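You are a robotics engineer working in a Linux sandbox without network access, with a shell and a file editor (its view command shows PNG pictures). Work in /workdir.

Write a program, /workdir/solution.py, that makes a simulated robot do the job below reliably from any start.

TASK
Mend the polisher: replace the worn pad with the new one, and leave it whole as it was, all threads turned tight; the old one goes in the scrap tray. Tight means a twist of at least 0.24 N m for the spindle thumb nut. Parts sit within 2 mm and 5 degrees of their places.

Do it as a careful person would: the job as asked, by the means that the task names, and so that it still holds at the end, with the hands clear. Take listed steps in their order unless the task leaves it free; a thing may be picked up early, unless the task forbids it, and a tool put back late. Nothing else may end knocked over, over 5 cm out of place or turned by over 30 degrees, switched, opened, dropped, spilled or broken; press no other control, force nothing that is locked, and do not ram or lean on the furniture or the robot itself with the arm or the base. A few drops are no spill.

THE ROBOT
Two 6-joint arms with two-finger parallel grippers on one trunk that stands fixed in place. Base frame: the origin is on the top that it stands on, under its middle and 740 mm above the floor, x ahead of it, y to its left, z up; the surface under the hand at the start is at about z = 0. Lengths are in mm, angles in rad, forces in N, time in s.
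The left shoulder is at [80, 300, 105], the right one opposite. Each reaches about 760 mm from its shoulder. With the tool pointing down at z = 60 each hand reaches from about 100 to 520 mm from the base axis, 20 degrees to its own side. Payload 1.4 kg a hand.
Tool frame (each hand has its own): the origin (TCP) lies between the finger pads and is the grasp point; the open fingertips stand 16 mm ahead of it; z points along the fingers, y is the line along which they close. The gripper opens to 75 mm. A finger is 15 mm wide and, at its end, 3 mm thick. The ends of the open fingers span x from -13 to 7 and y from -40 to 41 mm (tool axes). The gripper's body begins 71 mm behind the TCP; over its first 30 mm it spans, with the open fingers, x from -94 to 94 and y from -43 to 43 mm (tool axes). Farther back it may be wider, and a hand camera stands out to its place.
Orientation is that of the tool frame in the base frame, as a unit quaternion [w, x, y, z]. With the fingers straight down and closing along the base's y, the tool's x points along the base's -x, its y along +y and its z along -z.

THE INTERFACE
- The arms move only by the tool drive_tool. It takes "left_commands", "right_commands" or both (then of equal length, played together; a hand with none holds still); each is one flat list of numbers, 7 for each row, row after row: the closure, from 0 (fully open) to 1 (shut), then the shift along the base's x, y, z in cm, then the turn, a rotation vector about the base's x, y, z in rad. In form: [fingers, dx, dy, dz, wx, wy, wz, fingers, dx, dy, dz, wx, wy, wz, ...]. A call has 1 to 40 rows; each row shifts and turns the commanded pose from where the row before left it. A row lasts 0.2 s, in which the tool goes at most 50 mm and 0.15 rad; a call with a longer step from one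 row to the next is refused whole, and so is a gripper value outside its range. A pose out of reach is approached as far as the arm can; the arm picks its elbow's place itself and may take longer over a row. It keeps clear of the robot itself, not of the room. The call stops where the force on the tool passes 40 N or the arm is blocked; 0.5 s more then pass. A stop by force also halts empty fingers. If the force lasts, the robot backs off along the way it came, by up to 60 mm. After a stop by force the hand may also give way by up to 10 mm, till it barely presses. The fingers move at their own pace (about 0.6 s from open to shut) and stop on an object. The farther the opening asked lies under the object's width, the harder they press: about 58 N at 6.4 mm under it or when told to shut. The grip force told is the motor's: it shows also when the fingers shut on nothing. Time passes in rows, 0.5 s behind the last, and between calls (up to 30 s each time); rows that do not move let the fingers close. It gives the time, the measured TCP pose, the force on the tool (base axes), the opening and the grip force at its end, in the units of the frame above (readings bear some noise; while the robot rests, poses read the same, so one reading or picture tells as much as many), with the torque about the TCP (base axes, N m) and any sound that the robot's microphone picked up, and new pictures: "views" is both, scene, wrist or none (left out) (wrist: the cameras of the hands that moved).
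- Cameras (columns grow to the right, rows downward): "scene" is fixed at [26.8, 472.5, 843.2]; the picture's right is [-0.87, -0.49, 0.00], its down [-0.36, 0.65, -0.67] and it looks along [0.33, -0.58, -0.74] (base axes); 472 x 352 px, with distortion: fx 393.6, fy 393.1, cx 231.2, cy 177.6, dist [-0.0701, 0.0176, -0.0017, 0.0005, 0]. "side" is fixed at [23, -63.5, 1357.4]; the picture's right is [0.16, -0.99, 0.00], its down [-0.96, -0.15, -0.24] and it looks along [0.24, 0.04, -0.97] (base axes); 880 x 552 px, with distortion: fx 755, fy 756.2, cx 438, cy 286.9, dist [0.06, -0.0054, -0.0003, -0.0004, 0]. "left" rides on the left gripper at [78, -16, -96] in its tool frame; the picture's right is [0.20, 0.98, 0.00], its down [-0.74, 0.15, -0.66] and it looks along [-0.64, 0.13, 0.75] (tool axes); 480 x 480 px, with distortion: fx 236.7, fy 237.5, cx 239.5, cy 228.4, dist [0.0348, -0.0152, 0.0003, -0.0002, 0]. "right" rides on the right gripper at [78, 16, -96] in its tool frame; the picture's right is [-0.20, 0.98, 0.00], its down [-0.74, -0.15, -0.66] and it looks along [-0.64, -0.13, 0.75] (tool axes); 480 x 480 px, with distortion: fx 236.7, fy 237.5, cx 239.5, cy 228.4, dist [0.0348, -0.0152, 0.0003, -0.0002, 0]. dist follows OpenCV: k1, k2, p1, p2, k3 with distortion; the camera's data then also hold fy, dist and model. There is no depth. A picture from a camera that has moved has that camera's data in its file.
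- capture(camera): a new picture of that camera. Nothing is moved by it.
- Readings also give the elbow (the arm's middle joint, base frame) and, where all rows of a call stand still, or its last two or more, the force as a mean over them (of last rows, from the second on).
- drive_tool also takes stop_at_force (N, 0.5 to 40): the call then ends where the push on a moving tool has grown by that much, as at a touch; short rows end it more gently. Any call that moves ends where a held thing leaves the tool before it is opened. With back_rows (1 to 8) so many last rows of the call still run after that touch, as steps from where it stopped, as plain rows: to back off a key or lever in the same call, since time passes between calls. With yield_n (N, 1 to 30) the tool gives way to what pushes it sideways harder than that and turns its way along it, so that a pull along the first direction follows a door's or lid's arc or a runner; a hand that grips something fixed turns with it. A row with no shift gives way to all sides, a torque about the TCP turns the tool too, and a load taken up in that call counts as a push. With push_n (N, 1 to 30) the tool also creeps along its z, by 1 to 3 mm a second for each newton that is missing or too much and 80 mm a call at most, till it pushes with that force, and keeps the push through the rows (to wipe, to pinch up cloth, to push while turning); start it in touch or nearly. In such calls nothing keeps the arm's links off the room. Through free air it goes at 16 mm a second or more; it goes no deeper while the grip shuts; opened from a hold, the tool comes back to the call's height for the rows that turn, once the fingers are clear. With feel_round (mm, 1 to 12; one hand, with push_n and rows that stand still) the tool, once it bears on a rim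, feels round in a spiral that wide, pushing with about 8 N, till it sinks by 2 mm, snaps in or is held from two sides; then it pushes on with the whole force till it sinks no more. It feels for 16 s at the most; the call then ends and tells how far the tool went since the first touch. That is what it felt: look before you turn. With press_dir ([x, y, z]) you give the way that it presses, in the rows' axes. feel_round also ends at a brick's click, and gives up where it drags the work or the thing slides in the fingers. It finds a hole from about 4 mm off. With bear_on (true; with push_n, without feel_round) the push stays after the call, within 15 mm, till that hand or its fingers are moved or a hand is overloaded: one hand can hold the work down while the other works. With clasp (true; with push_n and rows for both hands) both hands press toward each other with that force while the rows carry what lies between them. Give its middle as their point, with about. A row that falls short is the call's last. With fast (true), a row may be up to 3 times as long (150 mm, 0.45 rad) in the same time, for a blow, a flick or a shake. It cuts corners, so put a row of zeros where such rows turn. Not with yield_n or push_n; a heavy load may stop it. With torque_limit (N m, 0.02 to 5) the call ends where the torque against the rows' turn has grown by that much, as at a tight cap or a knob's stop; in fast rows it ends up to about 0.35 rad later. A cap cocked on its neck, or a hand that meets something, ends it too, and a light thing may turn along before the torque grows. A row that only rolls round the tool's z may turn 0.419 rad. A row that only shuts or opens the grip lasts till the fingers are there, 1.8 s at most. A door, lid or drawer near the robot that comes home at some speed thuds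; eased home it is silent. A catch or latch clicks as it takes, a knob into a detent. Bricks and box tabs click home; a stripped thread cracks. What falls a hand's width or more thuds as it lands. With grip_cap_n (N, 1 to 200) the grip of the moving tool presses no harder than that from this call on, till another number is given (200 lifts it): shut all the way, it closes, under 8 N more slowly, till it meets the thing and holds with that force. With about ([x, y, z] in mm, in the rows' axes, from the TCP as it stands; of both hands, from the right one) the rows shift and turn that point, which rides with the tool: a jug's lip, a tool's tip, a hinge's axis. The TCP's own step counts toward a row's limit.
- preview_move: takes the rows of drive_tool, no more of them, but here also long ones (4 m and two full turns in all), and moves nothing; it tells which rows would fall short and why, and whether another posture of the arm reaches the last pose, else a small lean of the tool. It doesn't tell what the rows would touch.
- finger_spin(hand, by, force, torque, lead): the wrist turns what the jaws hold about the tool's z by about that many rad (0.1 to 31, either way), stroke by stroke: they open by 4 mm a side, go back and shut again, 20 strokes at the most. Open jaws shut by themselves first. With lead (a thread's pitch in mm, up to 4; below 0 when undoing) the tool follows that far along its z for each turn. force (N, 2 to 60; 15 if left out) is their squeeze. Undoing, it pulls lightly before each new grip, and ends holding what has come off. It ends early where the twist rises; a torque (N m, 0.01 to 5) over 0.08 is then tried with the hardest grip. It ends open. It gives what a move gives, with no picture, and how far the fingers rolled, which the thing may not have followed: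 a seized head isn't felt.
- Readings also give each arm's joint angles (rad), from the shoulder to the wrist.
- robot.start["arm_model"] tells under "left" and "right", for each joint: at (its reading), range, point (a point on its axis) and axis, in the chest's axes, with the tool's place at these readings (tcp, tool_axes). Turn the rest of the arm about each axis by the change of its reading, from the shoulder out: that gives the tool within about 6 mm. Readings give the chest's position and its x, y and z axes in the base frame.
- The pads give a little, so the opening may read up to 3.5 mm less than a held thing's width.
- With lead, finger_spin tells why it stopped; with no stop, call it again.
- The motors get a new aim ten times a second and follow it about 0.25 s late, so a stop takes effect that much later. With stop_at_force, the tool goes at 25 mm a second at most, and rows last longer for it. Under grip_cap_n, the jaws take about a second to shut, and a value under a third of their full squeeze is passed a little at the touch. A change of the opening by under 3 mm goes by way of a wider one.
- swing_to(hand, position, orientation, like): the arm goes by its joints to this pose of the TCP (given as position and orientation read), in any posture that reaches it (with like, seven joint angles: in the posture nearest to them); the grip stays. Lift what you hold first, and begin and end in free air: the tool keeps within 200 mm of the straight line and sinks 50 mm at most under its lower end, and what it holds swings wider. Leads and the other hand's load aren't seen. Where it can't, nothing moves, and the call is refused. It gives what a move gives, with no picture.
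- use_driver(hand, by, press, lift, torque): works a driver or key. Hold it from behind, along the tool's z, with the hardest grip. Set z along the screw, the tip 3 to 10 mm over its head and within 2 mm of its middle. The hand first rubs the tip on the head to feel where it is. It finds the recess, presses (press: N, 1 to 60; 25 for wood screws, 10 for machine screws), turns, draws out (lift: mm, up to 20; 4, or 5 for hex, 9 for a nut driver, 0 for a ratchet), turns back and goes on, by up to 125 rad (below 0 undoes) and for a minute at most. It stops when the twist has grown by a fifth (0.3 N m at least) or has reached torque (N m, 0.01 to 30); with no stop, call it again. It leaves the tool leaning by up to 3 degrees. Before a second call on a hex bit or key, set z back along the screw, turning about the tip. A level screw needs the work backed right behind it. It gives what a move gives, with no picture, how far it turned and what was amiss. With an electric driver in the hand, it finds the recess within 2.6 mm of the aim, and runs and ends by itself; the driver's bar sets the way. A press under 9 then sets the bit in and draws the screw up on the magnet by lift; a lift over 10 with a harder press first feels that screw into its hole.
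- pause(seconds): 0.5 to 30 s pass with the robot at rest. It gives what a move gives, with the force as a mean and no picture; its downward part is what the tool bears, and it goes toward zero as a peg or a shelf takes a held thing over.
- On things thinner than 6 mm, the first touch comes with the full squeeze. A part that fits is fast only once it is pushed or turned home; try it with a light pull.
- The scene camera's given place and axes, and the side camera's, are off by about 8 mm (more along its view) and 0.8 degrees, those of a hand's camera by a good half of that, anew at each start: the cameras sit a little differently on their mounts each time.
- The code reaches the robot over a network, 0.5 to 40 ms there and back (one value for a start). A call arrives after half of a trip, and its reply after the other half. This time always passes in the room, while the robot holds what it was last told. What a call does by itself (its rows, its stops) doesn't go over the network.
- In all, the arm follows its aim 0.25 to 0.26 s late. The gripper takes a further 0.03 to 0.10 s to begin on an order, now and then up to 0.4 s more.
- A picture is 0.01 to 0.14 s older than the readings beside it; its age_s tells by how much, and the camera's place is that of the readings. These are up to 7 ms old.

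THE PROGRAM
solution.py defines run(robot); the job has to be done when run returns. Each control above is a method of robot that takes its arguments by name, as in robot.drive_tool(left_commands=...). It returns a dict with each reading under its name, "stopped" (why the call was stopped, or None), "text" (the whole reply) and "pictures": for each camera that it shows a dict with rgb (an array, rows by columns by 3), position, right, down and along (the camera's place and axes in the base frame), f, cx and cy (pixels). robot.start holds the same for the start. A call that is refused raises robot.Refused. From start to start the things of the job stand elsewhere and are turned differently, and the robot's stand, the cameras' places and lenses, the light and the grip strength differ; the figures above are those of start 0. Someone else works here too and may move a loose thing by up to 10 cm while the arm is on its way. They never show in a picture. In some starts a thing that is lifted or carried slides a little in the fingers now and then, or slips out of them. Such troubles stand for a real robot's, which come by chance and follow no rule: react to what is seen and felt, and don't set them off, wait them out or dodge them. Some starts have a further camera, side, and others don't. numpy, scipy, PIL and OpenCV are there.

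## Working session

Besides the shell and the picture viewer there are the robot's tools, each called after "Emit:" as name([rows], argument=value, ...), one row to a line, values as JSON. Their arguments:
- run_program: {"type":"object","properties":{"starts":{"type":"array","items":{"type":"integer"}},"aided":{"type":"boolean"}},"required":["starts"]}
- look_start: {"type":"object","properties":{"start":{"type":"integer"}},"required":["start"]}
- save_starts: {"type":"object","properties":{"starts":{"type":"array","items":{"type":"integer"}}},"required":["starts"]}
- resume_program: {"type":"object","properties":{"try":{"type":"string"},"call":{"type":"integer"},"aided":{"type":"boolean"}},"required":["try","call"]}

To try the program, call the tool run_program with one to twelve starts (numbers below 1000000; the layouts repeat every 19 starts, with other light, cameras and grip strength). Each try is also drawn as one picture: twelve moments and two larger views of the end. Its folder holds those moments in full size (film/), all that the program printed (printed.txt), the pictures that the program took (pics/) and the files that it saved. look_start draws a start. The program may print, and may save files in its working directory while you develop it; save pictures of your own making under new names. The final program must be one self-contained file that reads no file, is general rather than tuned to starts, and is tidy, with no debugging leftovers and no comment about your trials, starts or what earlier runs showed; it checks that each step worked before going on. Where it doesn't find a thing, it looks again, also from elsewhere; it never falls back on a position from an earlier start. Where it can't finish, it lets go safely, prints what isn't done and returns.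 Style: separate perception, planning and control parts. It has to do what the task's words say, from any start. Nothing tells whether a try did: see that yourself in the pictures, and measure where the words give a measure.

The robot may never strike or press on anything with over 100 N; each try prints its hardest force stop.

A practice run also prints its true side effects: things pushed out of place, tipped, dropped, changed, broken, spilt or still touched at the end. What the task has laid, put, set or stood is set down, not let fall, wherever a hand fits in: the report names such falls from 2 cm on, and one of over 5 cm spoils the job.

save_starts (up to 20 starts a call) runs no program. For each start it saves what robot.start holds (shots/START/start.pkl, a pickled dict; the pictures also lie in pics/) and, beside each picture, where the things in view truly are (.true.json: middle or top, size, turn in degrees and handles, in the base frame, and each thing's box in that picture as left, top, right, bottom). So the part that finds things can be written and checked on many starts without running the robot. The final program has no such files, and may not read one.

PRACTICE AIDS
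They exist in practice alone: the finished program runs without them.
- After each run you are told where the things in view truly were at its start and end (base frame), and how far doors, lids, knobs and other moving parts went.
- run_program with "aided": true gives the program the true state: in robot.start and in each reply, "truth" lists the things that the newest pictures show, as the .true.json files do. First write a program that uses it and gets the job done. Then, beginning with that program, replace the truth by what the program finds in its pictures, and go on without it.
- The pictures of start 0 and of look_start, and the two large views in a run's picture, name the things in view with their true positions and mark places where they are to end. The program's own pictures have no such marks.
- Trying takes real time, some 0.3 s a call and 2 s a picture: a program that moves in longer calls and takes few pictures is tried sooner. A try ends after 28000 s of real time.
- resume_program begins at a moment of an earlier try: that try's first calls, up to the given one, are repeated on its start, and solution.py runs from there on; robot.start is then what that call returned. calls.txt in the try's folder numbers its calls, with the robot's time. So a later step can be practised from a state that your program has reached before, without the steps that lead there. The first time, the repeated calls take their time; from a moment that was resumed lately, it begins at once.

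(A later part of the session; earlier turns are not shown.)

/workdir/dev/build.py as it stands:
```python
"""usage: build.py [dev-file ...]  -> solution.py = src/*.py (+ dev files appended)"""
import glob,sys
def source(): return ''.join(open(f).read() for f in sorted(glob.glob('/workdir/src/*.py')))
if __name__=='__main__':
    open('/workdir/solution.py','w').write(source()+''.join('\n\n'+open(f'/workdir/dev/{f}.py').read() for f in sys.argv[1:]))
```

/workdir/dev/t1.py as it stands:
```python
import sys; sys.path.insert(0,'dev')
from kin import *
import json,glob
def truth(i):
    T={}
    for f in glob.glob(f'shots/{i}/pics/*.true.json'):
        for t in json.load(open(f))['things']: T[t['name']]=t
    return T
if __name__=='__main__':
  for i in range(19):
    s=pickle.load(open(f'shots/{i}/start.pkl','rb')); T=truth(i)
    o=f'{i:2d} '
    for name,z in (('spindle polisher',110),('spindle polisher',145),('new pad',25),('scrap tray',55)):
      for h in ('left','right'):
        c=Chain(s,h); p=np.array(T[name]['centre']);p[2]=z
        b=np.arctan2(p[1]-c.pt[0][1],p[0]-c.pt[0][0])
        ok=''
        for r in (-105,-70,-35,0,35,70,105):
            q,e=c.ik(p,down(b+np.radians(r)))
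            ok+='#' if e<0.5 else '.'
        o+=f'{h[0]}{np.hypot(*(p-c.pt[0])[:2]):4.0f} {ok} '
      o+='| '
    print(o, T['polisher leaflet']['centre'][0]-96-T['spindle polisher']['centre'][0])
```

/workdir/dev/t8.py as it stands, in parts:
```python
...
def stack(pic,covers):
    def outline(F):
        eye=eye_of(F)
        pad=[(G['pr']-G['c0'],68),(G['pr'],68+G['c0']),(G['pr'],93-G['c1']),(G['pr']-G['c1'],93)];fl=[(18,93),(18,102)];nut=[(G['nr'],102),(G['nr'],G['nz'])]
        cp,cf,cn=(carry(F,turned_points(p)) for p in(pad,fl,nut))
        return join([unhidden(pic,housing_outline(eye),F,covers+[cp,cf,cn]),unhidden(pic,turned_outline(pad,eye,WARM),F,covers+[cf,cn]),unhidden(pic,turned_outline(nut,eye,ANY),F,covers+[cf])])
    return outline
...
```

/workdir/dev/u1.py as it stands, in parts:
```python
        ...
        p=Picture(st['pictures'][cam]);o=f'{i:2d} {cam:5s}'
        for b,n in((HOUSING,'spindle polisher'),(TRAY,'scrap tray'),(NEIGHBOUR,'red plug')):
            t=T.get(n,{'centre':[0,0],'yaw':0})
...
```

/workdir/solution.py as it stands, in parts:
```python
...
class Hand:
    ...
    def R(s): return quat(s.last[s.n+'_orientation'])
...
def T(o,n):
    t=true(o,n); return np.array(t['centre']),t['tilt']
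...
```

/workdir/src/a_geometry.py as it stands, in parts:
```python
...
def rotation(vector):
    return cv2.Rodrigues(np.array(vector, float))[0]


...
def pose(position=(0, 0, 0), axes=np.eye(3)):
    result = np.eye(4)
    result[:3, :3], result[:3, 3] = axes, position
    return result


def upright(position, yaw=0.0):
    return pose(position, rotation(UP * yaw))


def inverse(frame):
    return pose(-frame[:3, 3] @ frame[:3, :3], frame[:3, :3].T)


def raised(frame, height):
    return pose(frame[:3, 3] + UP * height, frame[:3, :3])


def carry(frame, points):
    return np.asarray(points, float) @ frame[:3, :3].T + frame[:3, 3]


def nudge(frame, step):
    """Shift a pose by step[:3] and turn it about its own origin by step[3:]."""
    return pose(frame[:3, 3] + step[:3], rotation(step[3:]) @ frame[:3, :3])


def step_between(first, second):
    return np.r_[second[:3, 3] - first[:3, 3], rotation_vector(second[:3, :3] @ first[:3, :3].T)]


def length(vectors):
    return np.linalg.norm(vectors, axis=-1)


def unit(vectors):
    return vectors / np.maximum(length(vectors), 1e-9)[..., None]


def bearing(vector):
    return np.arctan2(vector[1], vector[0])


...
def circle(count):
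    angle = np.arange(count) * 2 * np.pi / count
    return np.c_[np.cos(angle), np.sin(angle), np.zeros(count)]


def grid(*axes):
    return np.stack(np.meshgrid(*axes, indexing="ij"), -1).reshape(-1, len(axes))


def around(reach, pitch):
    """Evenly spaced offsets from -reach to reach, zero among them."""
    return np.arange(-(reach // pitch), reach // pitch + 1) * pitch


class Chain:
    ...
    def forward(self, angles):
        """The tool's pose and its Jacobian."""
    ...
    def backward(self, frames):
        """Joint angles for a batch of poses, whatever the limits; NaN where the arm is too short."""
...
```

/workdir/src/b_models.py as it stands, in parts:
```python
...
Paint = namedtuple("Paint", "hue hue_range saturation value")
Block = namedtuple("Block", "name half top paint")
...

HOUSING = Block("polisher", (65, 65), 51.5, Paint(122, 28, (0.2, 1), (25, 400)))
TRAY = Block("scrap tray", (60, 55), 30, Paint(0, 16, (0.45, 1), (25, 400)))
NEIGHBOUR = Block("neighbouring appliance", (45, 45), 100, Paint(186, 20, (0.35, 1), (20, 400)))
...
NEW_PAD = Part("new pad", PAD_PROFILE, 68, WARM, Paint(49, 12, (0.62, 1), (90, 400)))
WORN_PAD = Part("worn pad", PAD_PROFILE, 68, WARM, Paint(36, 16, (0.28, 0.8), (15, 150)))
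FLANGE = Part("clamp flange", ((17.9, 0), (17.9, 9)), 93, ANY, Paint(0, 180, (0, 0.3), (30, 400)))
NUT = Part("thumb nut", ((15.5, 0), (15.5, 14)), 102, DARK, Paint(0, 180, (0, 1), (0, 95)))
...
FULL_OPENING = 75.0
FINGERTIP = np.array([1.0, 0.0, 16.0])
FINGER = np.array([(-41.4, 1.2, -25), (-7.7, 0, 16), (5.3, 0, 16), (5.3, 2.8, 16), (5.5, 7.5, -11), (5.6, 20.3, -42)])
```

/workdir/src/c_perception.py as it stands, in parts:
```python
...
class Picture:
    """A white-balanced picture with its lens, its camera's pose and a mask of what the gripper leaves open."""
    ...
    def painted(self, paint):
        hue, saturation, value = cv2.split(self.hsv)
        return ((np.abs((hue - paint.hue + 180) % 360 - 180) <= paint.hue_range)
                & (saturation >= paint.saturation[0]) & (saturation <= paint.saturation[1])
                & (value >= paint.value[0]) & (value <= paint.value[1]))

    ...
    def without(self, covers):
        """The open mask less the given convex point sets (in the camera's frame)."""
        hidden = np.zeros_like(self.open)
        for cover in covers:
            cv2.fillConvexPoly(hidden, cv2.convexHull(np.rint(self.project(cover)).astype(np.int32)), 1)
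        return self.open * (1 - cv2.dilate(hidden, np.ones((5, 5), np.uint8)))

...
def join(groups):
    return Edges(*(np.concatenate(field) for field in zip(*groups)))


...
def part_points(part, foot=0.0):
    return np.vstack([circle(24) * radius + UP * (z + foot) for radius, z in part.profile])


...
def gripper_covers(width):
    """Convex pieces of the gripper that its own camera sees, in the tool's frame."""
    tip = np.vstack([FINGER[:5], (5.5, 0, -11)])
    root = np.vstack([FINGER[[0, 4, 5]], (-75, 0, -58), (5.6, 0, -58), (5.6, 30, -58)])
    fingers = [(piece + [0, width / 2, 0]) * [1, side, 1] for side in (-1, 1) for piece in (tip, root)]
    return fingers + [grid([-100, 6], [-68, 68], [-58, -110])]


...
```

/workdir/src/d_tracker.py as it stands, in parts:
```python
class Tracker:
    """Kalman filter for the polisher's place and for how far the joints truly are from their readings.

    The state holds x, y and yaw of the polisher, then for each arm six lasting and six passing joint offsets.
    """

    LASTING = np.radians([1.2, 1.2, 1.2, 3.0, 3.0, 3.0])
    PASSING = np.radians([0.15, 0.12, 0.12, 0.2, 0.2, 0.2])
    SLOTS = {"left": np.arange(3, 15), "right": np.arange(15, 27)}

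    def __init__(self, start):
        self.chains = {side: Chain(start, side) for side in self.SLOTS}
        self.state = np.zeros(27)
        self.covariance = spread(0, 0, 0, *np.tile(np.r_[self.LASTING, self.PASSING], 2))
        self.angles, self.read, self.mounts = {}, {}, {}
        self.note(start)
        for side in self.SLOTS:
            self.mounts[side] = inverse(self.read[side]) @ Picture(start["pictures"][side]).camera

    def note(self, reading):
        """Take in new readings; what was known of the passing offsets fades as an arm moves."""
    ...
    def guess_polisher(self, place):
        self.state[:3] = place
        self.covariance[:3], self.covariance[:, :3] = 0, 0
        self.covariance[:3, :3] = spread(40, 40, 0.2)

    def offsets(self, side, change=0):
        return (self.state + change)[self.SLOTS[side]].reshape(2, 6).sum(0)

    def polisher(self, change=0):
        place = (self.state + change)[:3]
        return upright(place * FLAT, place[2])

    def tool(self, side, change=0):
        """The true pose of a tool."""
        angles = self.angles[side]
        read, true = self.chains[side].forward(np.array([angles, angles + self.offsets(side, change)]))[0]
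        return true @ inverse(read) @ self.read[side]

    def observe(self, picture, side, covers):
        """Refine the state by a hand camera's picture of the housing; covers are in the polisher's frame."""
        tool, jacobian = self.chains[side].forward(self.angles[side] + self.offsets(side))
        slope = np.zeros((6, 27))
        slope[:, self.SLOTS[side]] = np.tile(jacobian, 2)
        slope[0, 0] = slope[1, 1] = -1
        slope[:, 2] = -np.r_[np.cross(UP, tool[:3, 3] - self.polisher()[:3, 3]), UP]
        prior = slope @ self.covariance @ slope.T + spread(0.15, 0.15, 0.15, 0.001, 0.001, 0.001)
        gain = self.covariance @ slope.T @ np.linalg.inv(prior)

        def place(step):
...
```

View /workdir/pics/m.png

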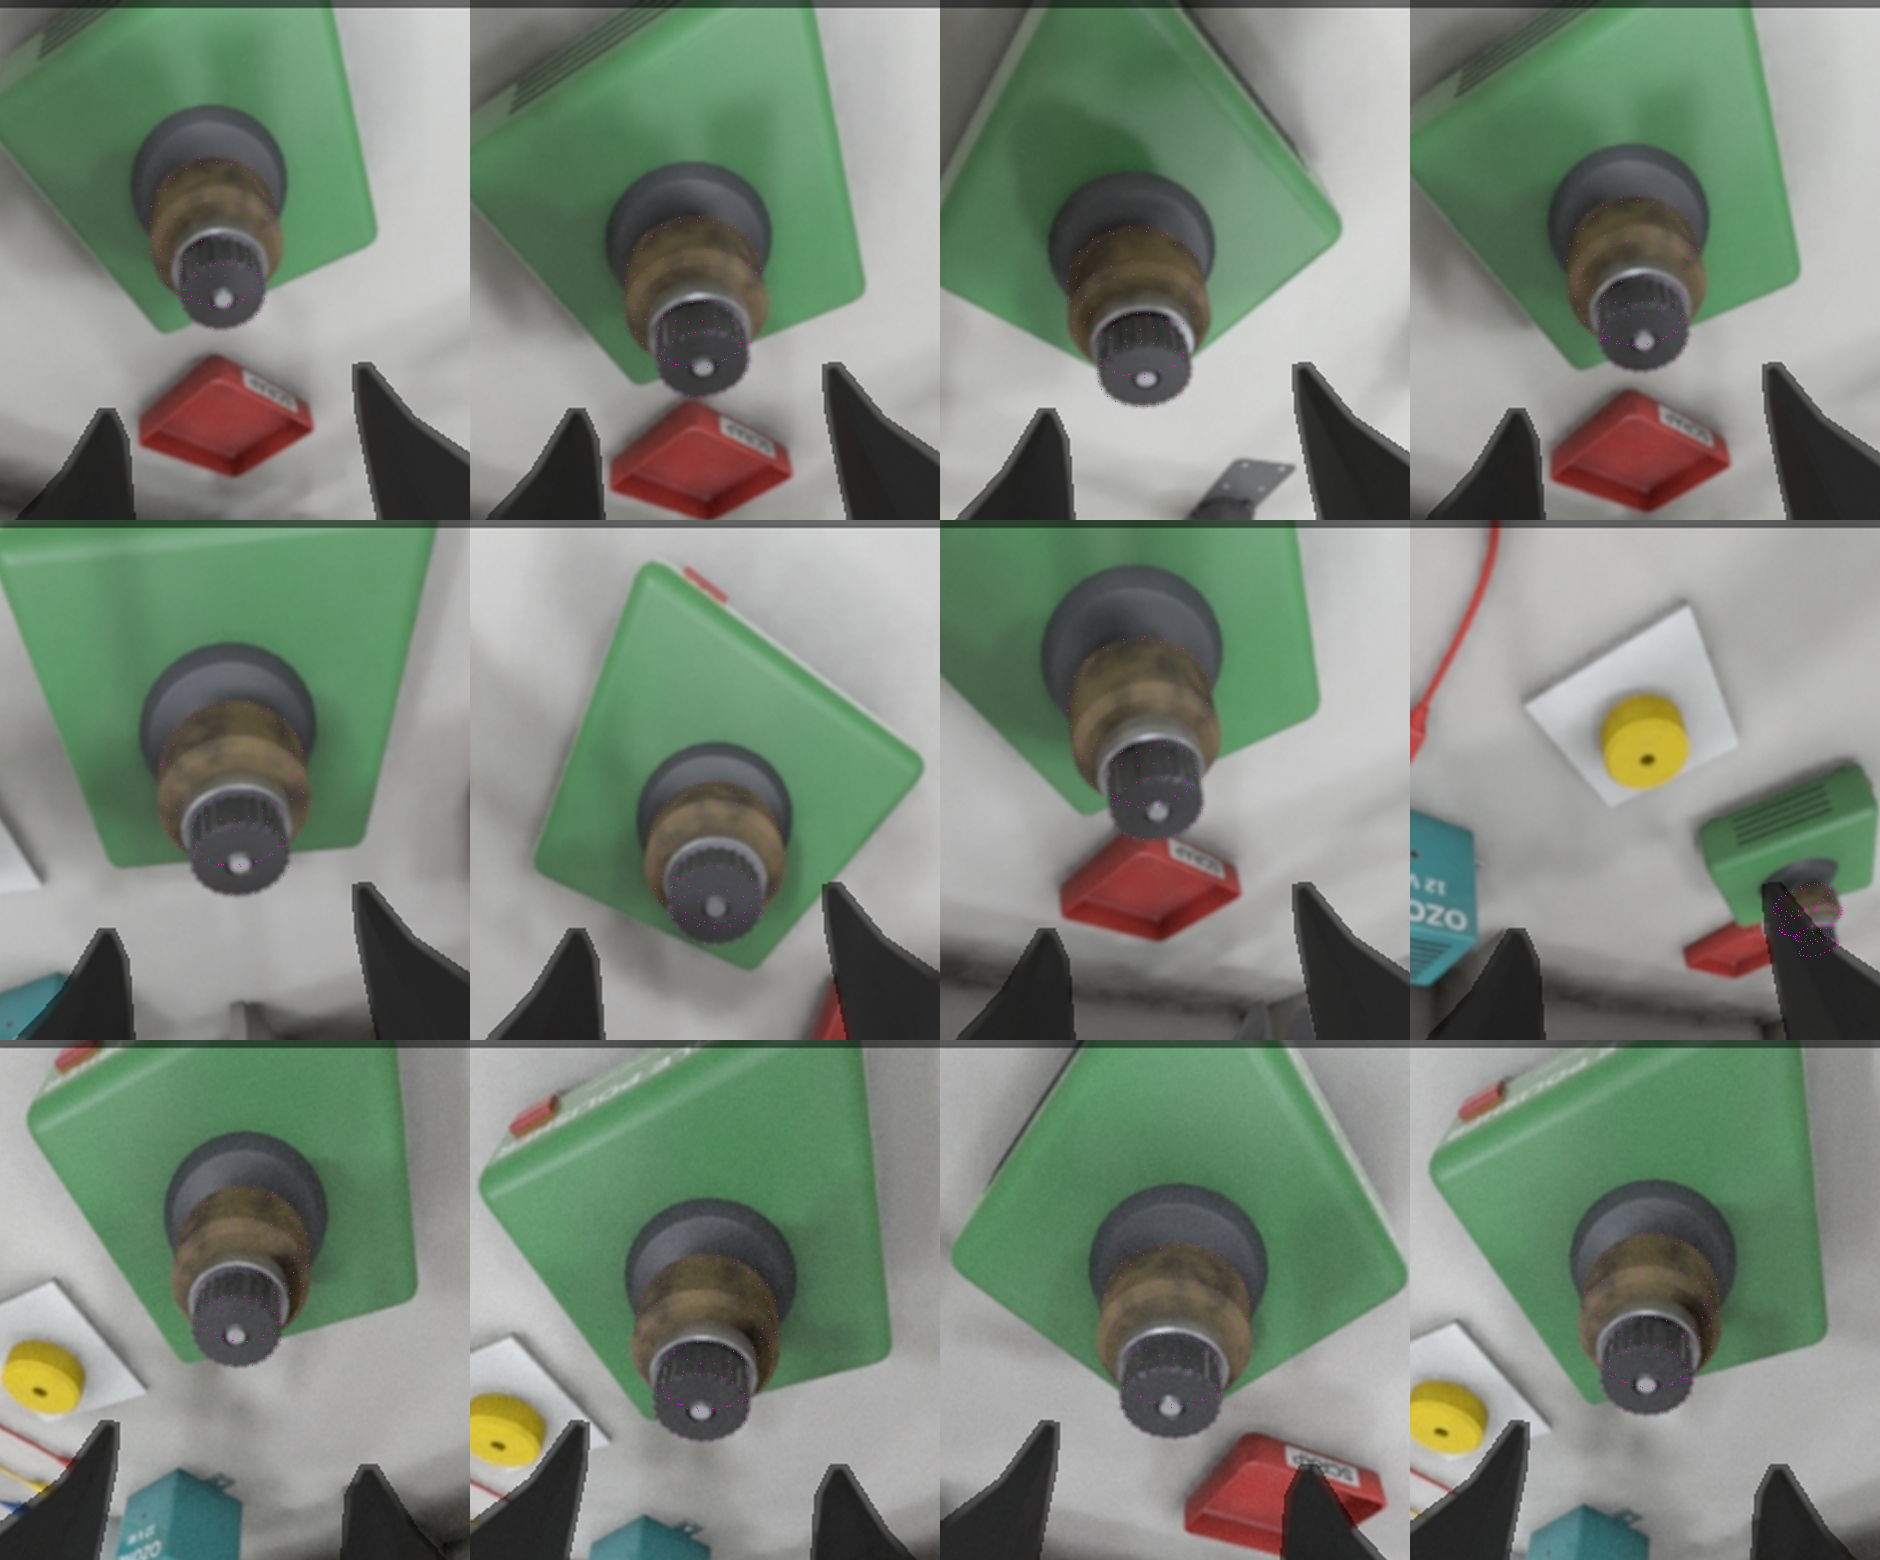

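```bash
cd /workdir
cat > src/e_planning.py <<'EOF'


# =============================================================================
# Planning
# =============================================================================

Solid = namedtuple("Solid", "frame half radius top hollow")
Transfer = namedtuple("Transfer", "cost side hold source_yaw goal goal_yaw")
Stroke = namedtuple("Stroke", "cost side hold yaws")

SIDES = ("right", "left")
TILTS = (0.0, 0.1, 0.2, 0.32, 0.45, 0.6)
CARRY_HEIGHT, LOOK_HEIGHT = 127.0, 160.0
SHELF_TOP, LEAFLET_LEAN = 170.0, 0.73

HAND_POINTS = np.vstack([
    grid(np.linspace(-100, 6, 8), np.linspace(-68, 68, 10), [-58]),
    grid([-100, -47, 6], [-68, 0, 68], [-80]),
    circle(8) * 33 + [-44, 0, -115],
    grid([20, 45], [-12, 12], [-95]),
    grid([68, 87, 106], [-32, -11, 11, 32], [-88, -126]),
])
WRIST_POINTS = np.vstack([circle(8)[:, [2, 0, 1]] * 33 + [x, 0, -165] for x in (-135, -90)])


def finger_points(width):
    corners = np.vstack([FINGER[[1, 3, 4, 5]], (-20, 4, 0), (-41, 6, -25), (-60, 12, -45), (5.5, 14, -26)])
    return np.vstack([(corners + [0, width / 2, 0]) * [1, side, 1] for side in (-1, 1)])


def opening_for(part):
    return min(FULL_OPENING, 2 * part.radius + 22)


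def hold_for(tilt, rise):
    """A part's pose in the tool's frame, with the fingers pointing outward by tilt and ending rise above its foot."""
    axes = rotation([0, -tilt, 0]) @ np.diag([-1.0, 1.0, -1.0])
    corner = (FINGER[2, 0] - FINGERTIP[0]) * np.sin(tilt)
    return inverse(pose(UP * (rise + corner) - axes @ FINGERTIP, axes))


def tool_for(hold, foot, yaw):
    return upright(foot, yaw) @ inverse(hold)


def at_height(foot, height):
    return foot * FLAT + UP * height


class Room:
    """What the hands keep clear of. The shelf may begin right behind the farthest thing of the job."""

    def __init__(self, bases):
        self.solids, self.depths = {}, {}
        self.put("trunk foot", (0, 0, 0), radius=58, top=85)
        self.put("trunk", (0, 0, 0), radius=32, top=1000)
        for side, base in bases.items():
            self.put(f"{side} shoulder", base, radius=55, top=300)

    def put(self, name, position, yaw=0.0, half=(0, 0), radius=0, top=0, hollow=False):
        self.solids[name] = Solid(inverse(upright(position * FLAT, yaw)), np.array(half), radius, top, hollow)

    @property
    def shelf(self):
        return max([330.0, *self.depths.values()])

    def distances(self, points, without=()):
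        """How far each point is from the nearest obstacle."""
        nearest = self.shelf + LEAFLET_LEAN * np.maximum(points[..., 2] - SHELF_TOP, 0) - points[..., 0]
        for name, solid in self.solids.items():
            if name not in without:
                excess = np.abs(carry(solid.frame, points)[..., :2]) - solid.half
                aside = length(np.maximum(excess, 0)) + np.minimum(excess.max(-1), 0) - solid.radius
                aside, above = np.abs(aside) if solid.hollow else aside, points[..., 2] - solid.top
                gap = np.hypot(np.maximum(aside, 0), np.maximum(above, 0)) + np.minimum(np.maximum(aside, above), 0)
                nearest = np.minimum(nearest, gap)
        return nearest


class Planner:
    """Chooses hands, postures and paths that keep within the joints' ranges and clear of the room."""

    def __init__(self, tracker):
        self.tracker = tracker
        self.room = Room({side: chain.base for side, chain in tracker.chains.items()})

    def joints(self, side, frames):
        return self.tracker.chains[side].backward(np.array(frames))

    def slack(self, side, angles):
        """How far the joints are from their nearest stop; the elbow also keeps away from being straight."""
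        low, high = self.tracker.chains[side].limits.T
        read = angles - self.tracker.offsets(side, angles)
        return np.nan_to_num(np.minimum(read - low - [0, 0, 0.25, 0, 0, 0], high - read), nan=-1).min(-1)

    def clearance(self, side, angles, near_points, without=()):
        """Least distance from the room of the hand, the wrist and the given points (fingers, load) of the tool."""
        chain = self.tracker.chains[side]
        tools, wrists = (chain.forward(np.nan_to_num(angles) * [1, 1, 1, 1, 1, roll])[0] for roll in (1, 0))
        hand, wrist, near = (points @ frames[..., :3, :3].swapaxes(-1, -2) + frames[..., None, :3, 3] for frames, points
                             in ((tools, HAND_POINTS), (wrists, WRIST_POINTS), (tools, near_points)))
        body = np.concatenate([hand, wrist], -2)
        return np.minimum(np.minimum(self.room.distances(body), body[..., 2]).min(-1),
                          self.room.distances(near, without).min(-1))

    def costs(self, side, hold, foot, yaws, width, without=()):
        """For each yaw, the cost of moving straight up and down over a foot; infinite where it can't be done."""
        top = max(CARRY_HEIGHT, foot[2])
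        heights = np.linspace(foot[2], top, 2 + int((top - foot[2]) / 30))
        angles = self.joints(side, [tool_for(hold, at_height(foot, z), yaw) for yaw in yaws for z in heights])
        angles = angles.reshape(len(yaws), len(heights), 6)
        slack = self.slack(side, angles).min(1)
        costs = np.full(len(yaws), np.inf)
        able = slack > 0.05
        if able.any():
            gap = self.clearance(side, angles[able], finger_points(width), without).min(1)
            costs[able] = np.where(gap < 5, np.inf, 3 * np.maximum(1 - gap / 25, 0) ** 2
                                   + np.maximum(1 - slack[able] / 0.2, 0) ** 2 + 0.15 * np.abs(angles[able, 0, 5]))
        return costs

    def yaws(self, side, foot, pitch):
        return bearing(foot - self.tracker.chains[side].base) + around(2.05, pitch)

    def best_yaw(self, side, hold, foot, width, without=()):
        yaws = self.yaws(side, foot, 0.2)
        costs = self.costs(side, hold, foot, yaws, width, without)
        return costs.min(), yaws[costs.argmin()]

    def best_goal(self, side, hold, part, goals):
        """Cost, foot and yaw for the best of the goals; earlier ones are preferred."""
        best = (np.inf, None, None)
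        for rank, goal in enumerate(goals):
            if 0.1 * rank < best[0] - 0.2:
                cost, yaw = self.best_yaw(side, hold, goal, 2 * part.radius + 12, self.touched(part, goal))
                best = min(best, (cost + 0.1 * rank, goal, yaw), key=lambda option: option[0])
        return best

    def touched(self, part, foot):
        """The solids that the fingers are meant to come close to when they hold the part there."""
        on_spindle = length((foot - self.tracker.polisher()[:3, 3])[:2]) < 10
        return (part.name, "stack") if on_spindle else (part.name,)

    def transfer(self, part, source, goals, tilt_cost, sides=SIDES):
        """The best way for one hand to take the part from its place to one of the goals, or None."""
        best = Transfer(np.inf, *[None] * 5)
        for tilt in TILTS:
            for side in sides:
                hold = hold_for(tilt, 2.0 if part.height < 20 else 9.0)
                cost = tilt_cost * tilt
                if cost < best.cost:
                    pick_cost, source_yaw = self.best_yaw(side, hold, source, opening_for(part), self.touched(part, source))
                    if cost + pick_cost < best.cost:
                        put_cost, goal, goal_yaw = self.best_goal(side, hold, part, goals)
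                        if cost + pick_cost + put_cost < best.cost:
                            best = Transfer(cost + pick_cost + put_cost, side, hold, source_yaw, goal, goal_yaw)
        return best if best.side else None

    def stroke(self):
        """The hand, hold and range of yaw with which the nut is turned best, or None."""
        foot = at_height(self.tracker.polisher()[:3, 3], NUT.seat)
        options = []
        for side in SIDES:
            yaws = self.yaws(side, foot, 0.1)
            for tilt in TILTS:
                hold = hold_for(tilt, 3.0)
                able = self.costs(side, hold, foot, yaws, opening_for(NUT), ("stack",)) < 1.8
                bounds = np.flatnonzero(np.diff(np.r_[0, able, 0])).reshape(-1, 2)
                options += [Stroke(3 * tilt + 6 / (yaws[end - 1] - yaws[first]), side, hold, yaws[first:end])
                            for first, end in bounds if end - first > 5]
        return min(options, key=lambda option: option.cost, default=None)

    def rest(self, side):
        """The tool's pose when the arm is drawn back out of the way."""
        base = self.tracker.chains[side].base
        return tool_for(hold_for(0.5, 0), base + (175, np.sign(base[1]) * 25, LOOK_HEIGHT), np.sign(base[1]) * 0.14)

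    def viewpoint(self, side, spot, turn=0.0):
        """A pose high above the things from which the hand's camera sees the spot, or None."""
        base = self.tracker.chains[side].base
        away = (spot - base) * FLAT
        for short in (0, 40, 80, 120, 160, 200):
            for tilt in (0.3, 0.45):
                foot, hold = at_height(spot - short * unit(away), LOOK_HEIGHT), hold_for(tilt, 0)
                yaw = bearing(away) + turn
                if self.costs(side, hold, foot, [yaw], FULL_OPENING)[0] < 0.6:
                    return tool_for(hold, foot, yaw)
        return None

    def line(self, side, first, last):
        """Joint angles along a straight line of the tool."""
        step = step_between(first, last)
        return self.joints(side, [nudge(first, step * share) for share in np.linspace(0, 1, 3 + int(length(step) / 12))])

    def swing(self, side, first, last, near_points):
        """Joint angles from one raised posture to another, drawn in on the way as far as the room asks."""
        middle = (first + last) / 2
        tucked = np.r_[middle[0], self.joints(side, [self.rest(side)])[0, 1:5], middle[5]]
        share = np.linspace(0, 1, 25)[:, None]
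        paths = [first + share * (last - first) + 4 * share * (1 - share) * pull * (tucked - middle)
                 for pull in (0, 0.15, 0.3, 0.5, 0.75, 1)]
        gaps = self.clearance(side, np.array(paths), near_points)
        wanted = min(14, gaps[0, 0] - 1, gaps[0, -1] - 1)
        return paths[np.minimum(gaps.min(1), wanted).argmax()]

    def free_spots(self, part, pictures):
        """Places on bare table around the polisher, the nearest first."""
        middle = self.tracker.polisher()[:3, 3]
        spots = grid(np.arange(130, self.room.shelf - 60, 15.0), np.arange(-270, 271, 15.0), [0.0])
        spots = spots[self.room.distances(spots) > part.radius + 40]
        spots = spots[np.any([looks_bare(picture, spots, part.radius + 22) for picture in pictures], 0)]
        chosen = []
        for spot in spots[np.argsort(length(spots - middle))]:
            if len(chosen) < 14 and all(length(spot - other) > 40 for other in chosen):
                chosen.append(spot)
        return chosen
EOF
cat >> src/c_perception.py <<'EOF'


def looks_bare(picture, spots, radius):
    """Whether the table is seen, with nothing on it, all around each spot."""
    offsets = grid(around(radius, 5), around(radius, 5), [0])
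    pixels = picture.pixels(spots[:, None] + offsets[length(offsets) <= radius])
    plain = picture.painted(TABLE_PAINT) & (np.abs(picture.grain) < 0.75) & (picture.open > 0)
    return picture.read(plain, pixels).mean(1) > 0.98
EOF
python - <<'EOF'
import re
p='/workdir/src/b_models.py';s=open(p).read()
s=s.replace('''HOUSING = Block(''','''TABLE_PAINT = Paint(0, 180, (0, 0.22), (55, 400))
HOUSING = Block(''')
open(p,'w').write(s)
p='/workdir/src/d_tracker.py';s=open(p).read()
s=s.replace('''    def offsets(self, side, change=0):
        return (self.state + change)[self.SLOTS[side]].reshape(2, 6).sum(0)
''','''    def offsets(self, side, angles, change=0):
        """True less read joint angles in the given postures."""
        return (self.state + change)[self.SLOTS[side]].reshape(2, 6).sum(0)
''').replace("self.offsets(side, change)","self.offsets(side, angles, change)").replace("self.angles[side] + self.offsets(side))","self.angles[side] + self.offsets(side, self.angles[side]))")
open(p,'w').write(s)
EOF
cat > dev/u3.py <<'EOF'
import sys,pickle,time,glob; sys.path.insert(0,'dev')
import build; exec(build.source())
from t1 import truth
def tilt_of(hold): return round(float(np.arccos(min(1,-hold[2,2]))),2)
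for i in range(19):
    st=pickle.load(open(f'shots/{i}/start.pkl','rb'));T=truth(i);t0=time.time()
    tr=Tracker(st);pl=Planner(tr);R=pl.room
    c,t,n=(np.array(T[k]['centre'])*FLAT for k in('spindle polisher','scrap tray','new pad'));n[2]=8
    tr.guess_polisher([c[0],c[1],np.radians(T['spindle polisher']['yaw'])])
    R.put('polisher',c,tr.state[2],(57,57),8,52);R.put('stack',c,radius=27,top=116)
    R.put('tray',t,np.radians(T['scrap tray']['yaw']),(59,54),top=30,hollow=True);R.put('tray floor',t,np.radians(T['scrap tray']['yaw']),(59,54),top=0)
    R.put('new pad',n,radius=26,top=33);R.put('board',n,radius=70,top=0)
    R.put('teal',np.array(T['red plug']['centre'])+[110,22,0],half=(52,52),top=105)
    R.depths={'p':c[0]+66,'t':t[0]+66}
    s=pl.stroke();o=f'{i:2d} stroke {s.side[0]} t{tilt_of(s.hold)} {s.yaws[0]:.1f}..{s.yaws[-1]:.1f} ({s.yaws[-1]-s.yaws[0]:.1f})'
    spots=pl.free_spots(FLANGE,[Picture(st['pictures']['side'])]);o+=f' spots{len(spots)}'
    for name,part,src,goals,tc in(('park',FLANGE,at_height(c,93),spots,4),('tray',WORN_PAD,at_height(c,68),[at_height(t,4)],1),('new',NEW_PAD,n,[at_height(c,68)],3)):
        x=pl.transfer(part,src,goals,tc)
        o+=f' | {name} '+(f'{x.side[0]} c{x.cost:.1f} t{tilt_of(x.hold)} {x.source_yaw:.1f}>{x.goal_yaw:.1f}'+(f' {np.round(x.goal-c)[:2]}' if name=='park' else '') if x else 'NONE')
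    o+=' view '+''.join('-' if pl.viewpoint(s,c) is None else str(int(length((pl.viewpoint(s,c)[:3,3]-c)[:2])))+' ' for s in SIDES)
    print(o,round(time.time()-t0,1),flush=True)
print([np.round(pl.joints(s,[pl.rest(s)]),2) for s in SIDES])
EOF
python dev/u3.py
```

```text
 0 stroke l t0.0 -2.0..1.0 (3.0) spots14 | park l c0.7 t0.1 -1.0>-0.0 [-27. 124.] | tray l c1.3 t0.6 -1.0>-0.1 | new r c0.9 t0.2 0.7>1.1 view 3 3  6.5
 1 stroke r t0.1 -0.8..3.2 (4.0) spots10 | park l c0.5 t0.1 -1.2>-0.3 [  4. 133.] | tray l c1.4 t0.6 -1.2>-0.1 | new r c0.8 t0.1 0.5>1.2 view 3 3  5.3
 2 stroke r t0.45 -0.6..1.4 (2.0) spots14 | park r c2.0 t0.32 0.0>1.0 [-120.   34.] | tray l c1.4 t0.6 -0.3>-0.1 | new r c1.8 t0.45 0.8>0.0 view 3 3  3.9
 3 stroke r t0.0 -0.8..3.2 (4.0) spots7 | park l c0.6 t0.1 -1.2>-1.5 [  7. 150.] | tray l c1.4 t0.6 -1.2>-0.1 | new r c0.6 t0.1 0.7>1.2 view 3 3  4.5
 4 stroke r t0.45 -0.8..1.4 (2.2) spots14 | park r c2.0 t0.45 0.1>0.6 [-133.   -7.] | tray r c1.5 t0.6 0.3>0.2 | new r c2.1 t0.45 -0.4>0.1 view 3 6  4.2
 5 stroke r t0.1 -0.8..2.6 (3.4) spots14 | park r c0.7 t0.1 0.9>1.0 [-124.   20.] | tray l c1.3 t0.6 -1.0>-0.2 | new r c1.5 t0.0 1.9>2.9 view 3 3  3.8
 6 stroke r t0.1 -1.0..3.0 (4.0) spots14 | park l c1.0 t0.1 -1.0>-0.4 [ -5. 143.] | tray l c1.4 t0.6 -1.0>-0.0 | new r c0.7 t0.1 0.5>1.0 view 3 3  4.2
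 7 stroke r t0.0 -1.4..2.6 (4.0) spots14 | park r c0.3 t0.0 0.6>1.3 [-124.   42.] | tray l c1.4 t0.6 -1.1>-0.1 | new r c0.9 t0.1 1.0>0.6 view 3 6  2.8
 8 stroke r t0.0 -0.9..3.1 (4.0) spots14 | park r c0.5 t0.1 1.1>0.8 [  0. 129.] | tray l c1.4 t0.6 -1.3>-0.2 | new r c0.6 t0.1 0.2>1.1 view 3 3  2.9
 9 stroke r t0.1 -1.0..3.0 (4.0) spots14 | park l c0.6 t0.1 -1.1>-0.2 [  5. 125.] | tray l c1.3 t0.6 -1.1>-0.2 | new r c0.7 t0.1 0.5>1.0 view 3 3  3.6
10 stroke l t0.0 -2.4..1.4 (3.8) spots14 | park l c0.6 t0.0 -0.6>-1.3 [-97. -86.] | tray NONE | new l c1.7 t0.45 -1.0>-0.6 view 6 3  3.2
11 stroke l t0.0 -1.8..1.0 (2.8) spots1 | park NONE | tray NONE | new r c1.2 t0.2 1.1>1.3 view 3 3  2.8
12 stroke r t0.0 -0.9..3.1 (4.0) spots14 | park r c0.7 t0.0 1.1>0.4 [  -5. -136.] | tray l c1.4 t0.6 -1.2>-0.1 | new r c0.6 t0.1 0.6>1.1 view 3 3  2.9
13 stroke l t0.1 -2.3..0.8 (3.1) spots14 | park l c0.9 t0.1 -1.4>-1.8 [-129.   32.] | tray l c1.3 t0.6 -0.8>-0.1 | new l c1.2 t0.2 -1.1>-1.4 view 3 3  4.1
14 stroke r t0.0 -0.8..3.2 (4.0) spots8 | park l c0.6 t0.1 -1.2>-0.5 [ 13. 136.] | tray l c1.4 t0.6 -1.2>-0.1 | new r c0.9 t0.1 1.6>1.2 view 3 3  4.8
15 stroke r t0.0 -1.0..3.0 (4.0) spots10 | park r c0.8 t0.2 1.0>1.2 [-49. 127.] | tray l c1.4 t0.6 -1.1>-0.0 | new r c0.7 t0.1 0.4>1.0 view 3 3  4.5
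16 stroke r t0.32 -0.3..1.7 (2.0) spots14 | park r c1.5 t0.32 0.1>0.8 [-119.   46.] | tray l c1.3 t0.6 -0.7>-0.2 | new l c1.7 t0.45 -1.0>-0.1 view 3 6  3.1
17 stroke r t0.1 -0.7..2.7 (3.4) spots12 | park l c0.9 t0.1 -1.0>-0.6 [ 41. 132.] | tray l c1.3 t0.6 -1.0>-0.2 | new r c0.9 t0.1 0.6>1.0 view 3 3  4.3
18 stroke r t0.0 -0.7..2.3 (3.0) spots14 | park l c0.5 t0.1 -1.3>-0.3 [ -5. 133.] | tray NONE | new r c0.8 t0.1 1.4>1.3 view 3 3  5.6
[array([[-0.14, -0.65,  2.08,  1.21,  1.57, -0.  ]]), array([[-0.14, -0.65,  2.08,  1.21,  1.57, -0.  ]])]
```

```bash
cd /workdir; python - <<'EOF'
p='/workdir/src/e_planning.py';s=open(p).read()
s=s.replace("self.room.shelf - 60, 15.0","self.room.shelf - 45, 15.0").replace("> part.radius + 40]","> part.radius + 34]")
open(p,'w').write(s)
p='/workdir/dev/u3.py';s=open(p).read()
s=s.replace("[at_height(t,4)]","[at_height(t,4)-[17,0,0],at_height(t,4)]").replace("for i in range(19)","for i in (0,1,4,10,11,12,18)")
open(p,'w').write(s)
EOF
python dev/u3.py
cat > src/f_control.py <<'EOF'


# =============================================================================
# Control
# =============================================================================

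class Mishap(Exception):
    """A step went wrong in a way that a fresh look and another attempt may mend."""


class Unfinished(Exception):
    """The job can't be taken any further."""


class Arm:
    """Moves one hand by true poses: paths of joint angles become rows of commands."""

    RUN_UP = np.array([0.018, -0.02, -0.035, 0.035, 0.035, 0.035])
    GRIP_FORCE = 30

    def __init__(self, robot, planner, side):
        self.robot, self.planner, self.tracker, self.side = robot, planner, planner.tracker, side
        self.chain = self.tracker.chains[side]
        self.reading = robot.start
        self.closure = 0.0
        self.load = self.hold = self.aim = None

    @property
    def pose(self):
        return self.tracker.tool(self.side)

    @property
    def width(self):
        return self.reading[f"{self.side}_width"]

    @property
    def foot(self):
        """Where the foot of the held part is."""
        return (self.pose @ self.hold)[:3, 3]

    @property
    def aimed(self):
        """The pose that the hand strives for: its own, unless it bears on something."""
        return self.pose if self.aim is None else self.aim

    def grips(self, part):
        return abs(self.width + 0.7 - 2 * part.radius) < 2.2

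    def drive(self, steps, closure=None, **options):
        """Play rows of [shift, turn]; fail on a stop that wasn't asked for and on a lost load."""
        self.closure = self.closure if closure is None else closure
        rows = [[self.closure, *step[:3] / 10, *step[3:]] for step in np.array(steps, float)]
        for first in range(0, len(rows), 40):
            commands = {f"{self.side}_commands": [float(value) for value in np.ravel(rows[first:first + 40])]}
            self.reading = self.robot.drive_tool(**commands, **options)
            self.tracker.note(self.reading)
            if self.load and self.width < 2 * self.load.radius - 5:
                lost, self.load, self.aim = self.load, None, None
                raise Mishap(f"the {lost.name} slipped out of the fingers")
            if self.reading["stopped"]:
                self.aim = None
                if "torque_limit" in options:
                    return
                raise Mishap(f"the {self.side} arm was stopped: {self.reading['stopped']}")

    def rows(self, path, shift=42.0, turn=0.14):
        """Rows that follow a path of true joint angles, easing in and out, at most shift and turn a row."""
        if np.isnan(path).any():
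            raise Mishap(f"the {self.side} arm doesn't reach that far")
        read = path - self.tracker.offsets(self.side, path)
        frames = self.chain.forward(read)[0]
        steps = np.array([step_between(a, b) for a, b in zip(frames, frames[1:])])
        covered = np.r_[0, np.cumsum(np.maximum(length(steps[:, :3]) / shift, length(steps[:, 3:]) / turn) + 1e-9)]
        count = int(np.ceil(covered[-1] + 1.35))
        pace = np.minimum(1, np.minimum(0.6 + np.arange(count), 0.3 + 0.4 * np.arange(count)[::-1]))
        marks = np.r_[0, np.cumsum(pace)] / pace.sum() * covered[-1]
        frames = self.chain.forward(np.stack([np.interp(marks, covered, joint) for joint in read.T], 1))[0]
        return [step_between(a, b) for a, b in zip(frames, frames[1:])]

    def move(self, target, shift=42.0, bearing_on=False):
        """Go straight to a pose. A hand that bears on something keeps striving for it."""
        rows = self.rows(self.planner.line(self.side, self.aimed, target), shift)
        self.aim = target if bearing_on else None
        self.drive(rows)

    def settle(self, target, tolerance=0.6, tries=3):
        """Come to a pose from above, each joint from its usual side, so that friction and play repeat themselves."""
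        for _ in range(tries):
            first, last = self.planner.joints(self.side, [self.aimed, target])
            self.aim = None
            over = last + self.RUN_UP
            self.drive(self.rows(np.linspace(first, over, 5)) + self.rows(np.linspace(over, last, 3), 9.0))
            if self.miss(target) < tolerance:
                return

    def miss(self, target):
        step = step_between(self.pose, target)
        return length(step * [1, 1, 0.6, 40, 40, 15])

    def rise(self):
        """Go straight up till the fingertips and the load clear everything on the table."""
        lowest = carry(self.aimed, [self.hold[:3, 3] if self.load else FINGERTIP])[0, 2]
        if lowest < CARRY_HEIGHT - 4:
            self.move(raised(self.aimed, CARRY_HEIGHT - lowest))

    def swing(self, target):
        """Go from one raised pose to another."""
        near = finger_points(self.width)
        if self.load:
            near = np.vstack([near, carry(self.hold, part_points(self.load))])
        first, last = self.planner.joints(self.side, [self.aimed, target])
        self.aim = None
        self.drive(self.rows(self.planner.swing(self.side, first, last, near)))

    def press_down(self, depth):
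        """Aim lower by depth; how much of it the hand was kept from going."""
        target = raised(self.aimed, -depth)
        self.move(target, 6.0, bearing_on=True)
        return self.pose[2, 3] - target[2, 3]

    def open(self, width=FULL_OPENING):
        self.load = None
        if abs(self.width - width) > 2:
            self.drive([np.zeros(6)], 1 - width / FULL_OPENING)

    def shut(self, force=GRIP_FORCE):
        self.drive([np.zeros(6)], 1.0, grip_cap_n=force)

    def picture(self):
        """A picture from the hand's camera, placed by the tracker, with the gripper masked."""
        picture = Picture(self.robot.capture(camera=self.side)["pictures"][self.side])
        return self.place(picture)

    def place(self, picture):
        mount = self.tracker.mounts[self.side]
        picture.open = picture.without([carry(inverse(mount), cover) for cover in gripper_covers(self.width)])
        picture.camera = self.pose @ mount
        return picture
EOF
```

```text
 0 stroke l t0.0 -2.0..1.0 (3.0) spots14 | park l c0.8 t0.1 -1.0>-0.6 [123.  49.] | tray l c1.3 t0.6 -1.0>-0.5 | new r c0.9 t0.2 0.7>1.1 view 3 3  4.6
 1 stroke r t0.1 -0.8..3.2 (4.0) spots13 | park l c0.5 t0.1 -1.2>-0.3 [  4. 133.] | tray l c1.2 t0.45 -1.2>-0.1 | new r c0.8 t0.1 0.5>1.2 view 3 3  6.5
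 4 stroke r t0.45 -0.8..1.4 (2.2) spots14 | park r c2.0 t0.45 0.1>0.3 [-118.   -7.] | tray r c1.5 t0.6 0.3>0.0 | new r c2.1 t0.45 -0.4>0.1 view 3 6  5.3
10 stroke l t0.0 -2.4..1.4 (3.8) spots14 | park l c0.5 t0.0 -0.6>-1.7 [-112.  -56.] | tray r c2.6 t0.6 1.1>0.8 | new l c1.7 t0.45 -1.0>-0.6 view 6 3  4.7
11 stroke l t0.0 -1.8..1.0 (2.8) spots1 | park NONE | tray l c2.4 t0.6 -1.6>0.4 | new r c1.2 t0.2 1.1>1.3 view 3 3  3.7
12 stroke r t0.0 -0.9..3.1 (4.0) spots14 | park r c0.7 t0.0 1.1>0.4 [  -5. -136.] | tray r c1.3 t0.45 1.1>-0.0 | new r c0.6 t0.1 0.6>1.1 view 3 3  4.2
18 stroke r t0.0 -0.7..2.3 (3.0) spots14 | park l c0.5 t0.1 -1.3>-0.3 [ -5. 133.] | tray l c1.7 t0.45 -1.3>-1.7 | new r c0.8 t0.1 1.4>1.3 view 3 3  5.4
[array([[-0.14, -0.65,  2.08,  1.21,  1.57, -0.  ]]), array([[-0.14, -0.65,  2.08,  1.21,  1.57, -0.  ]])]
```

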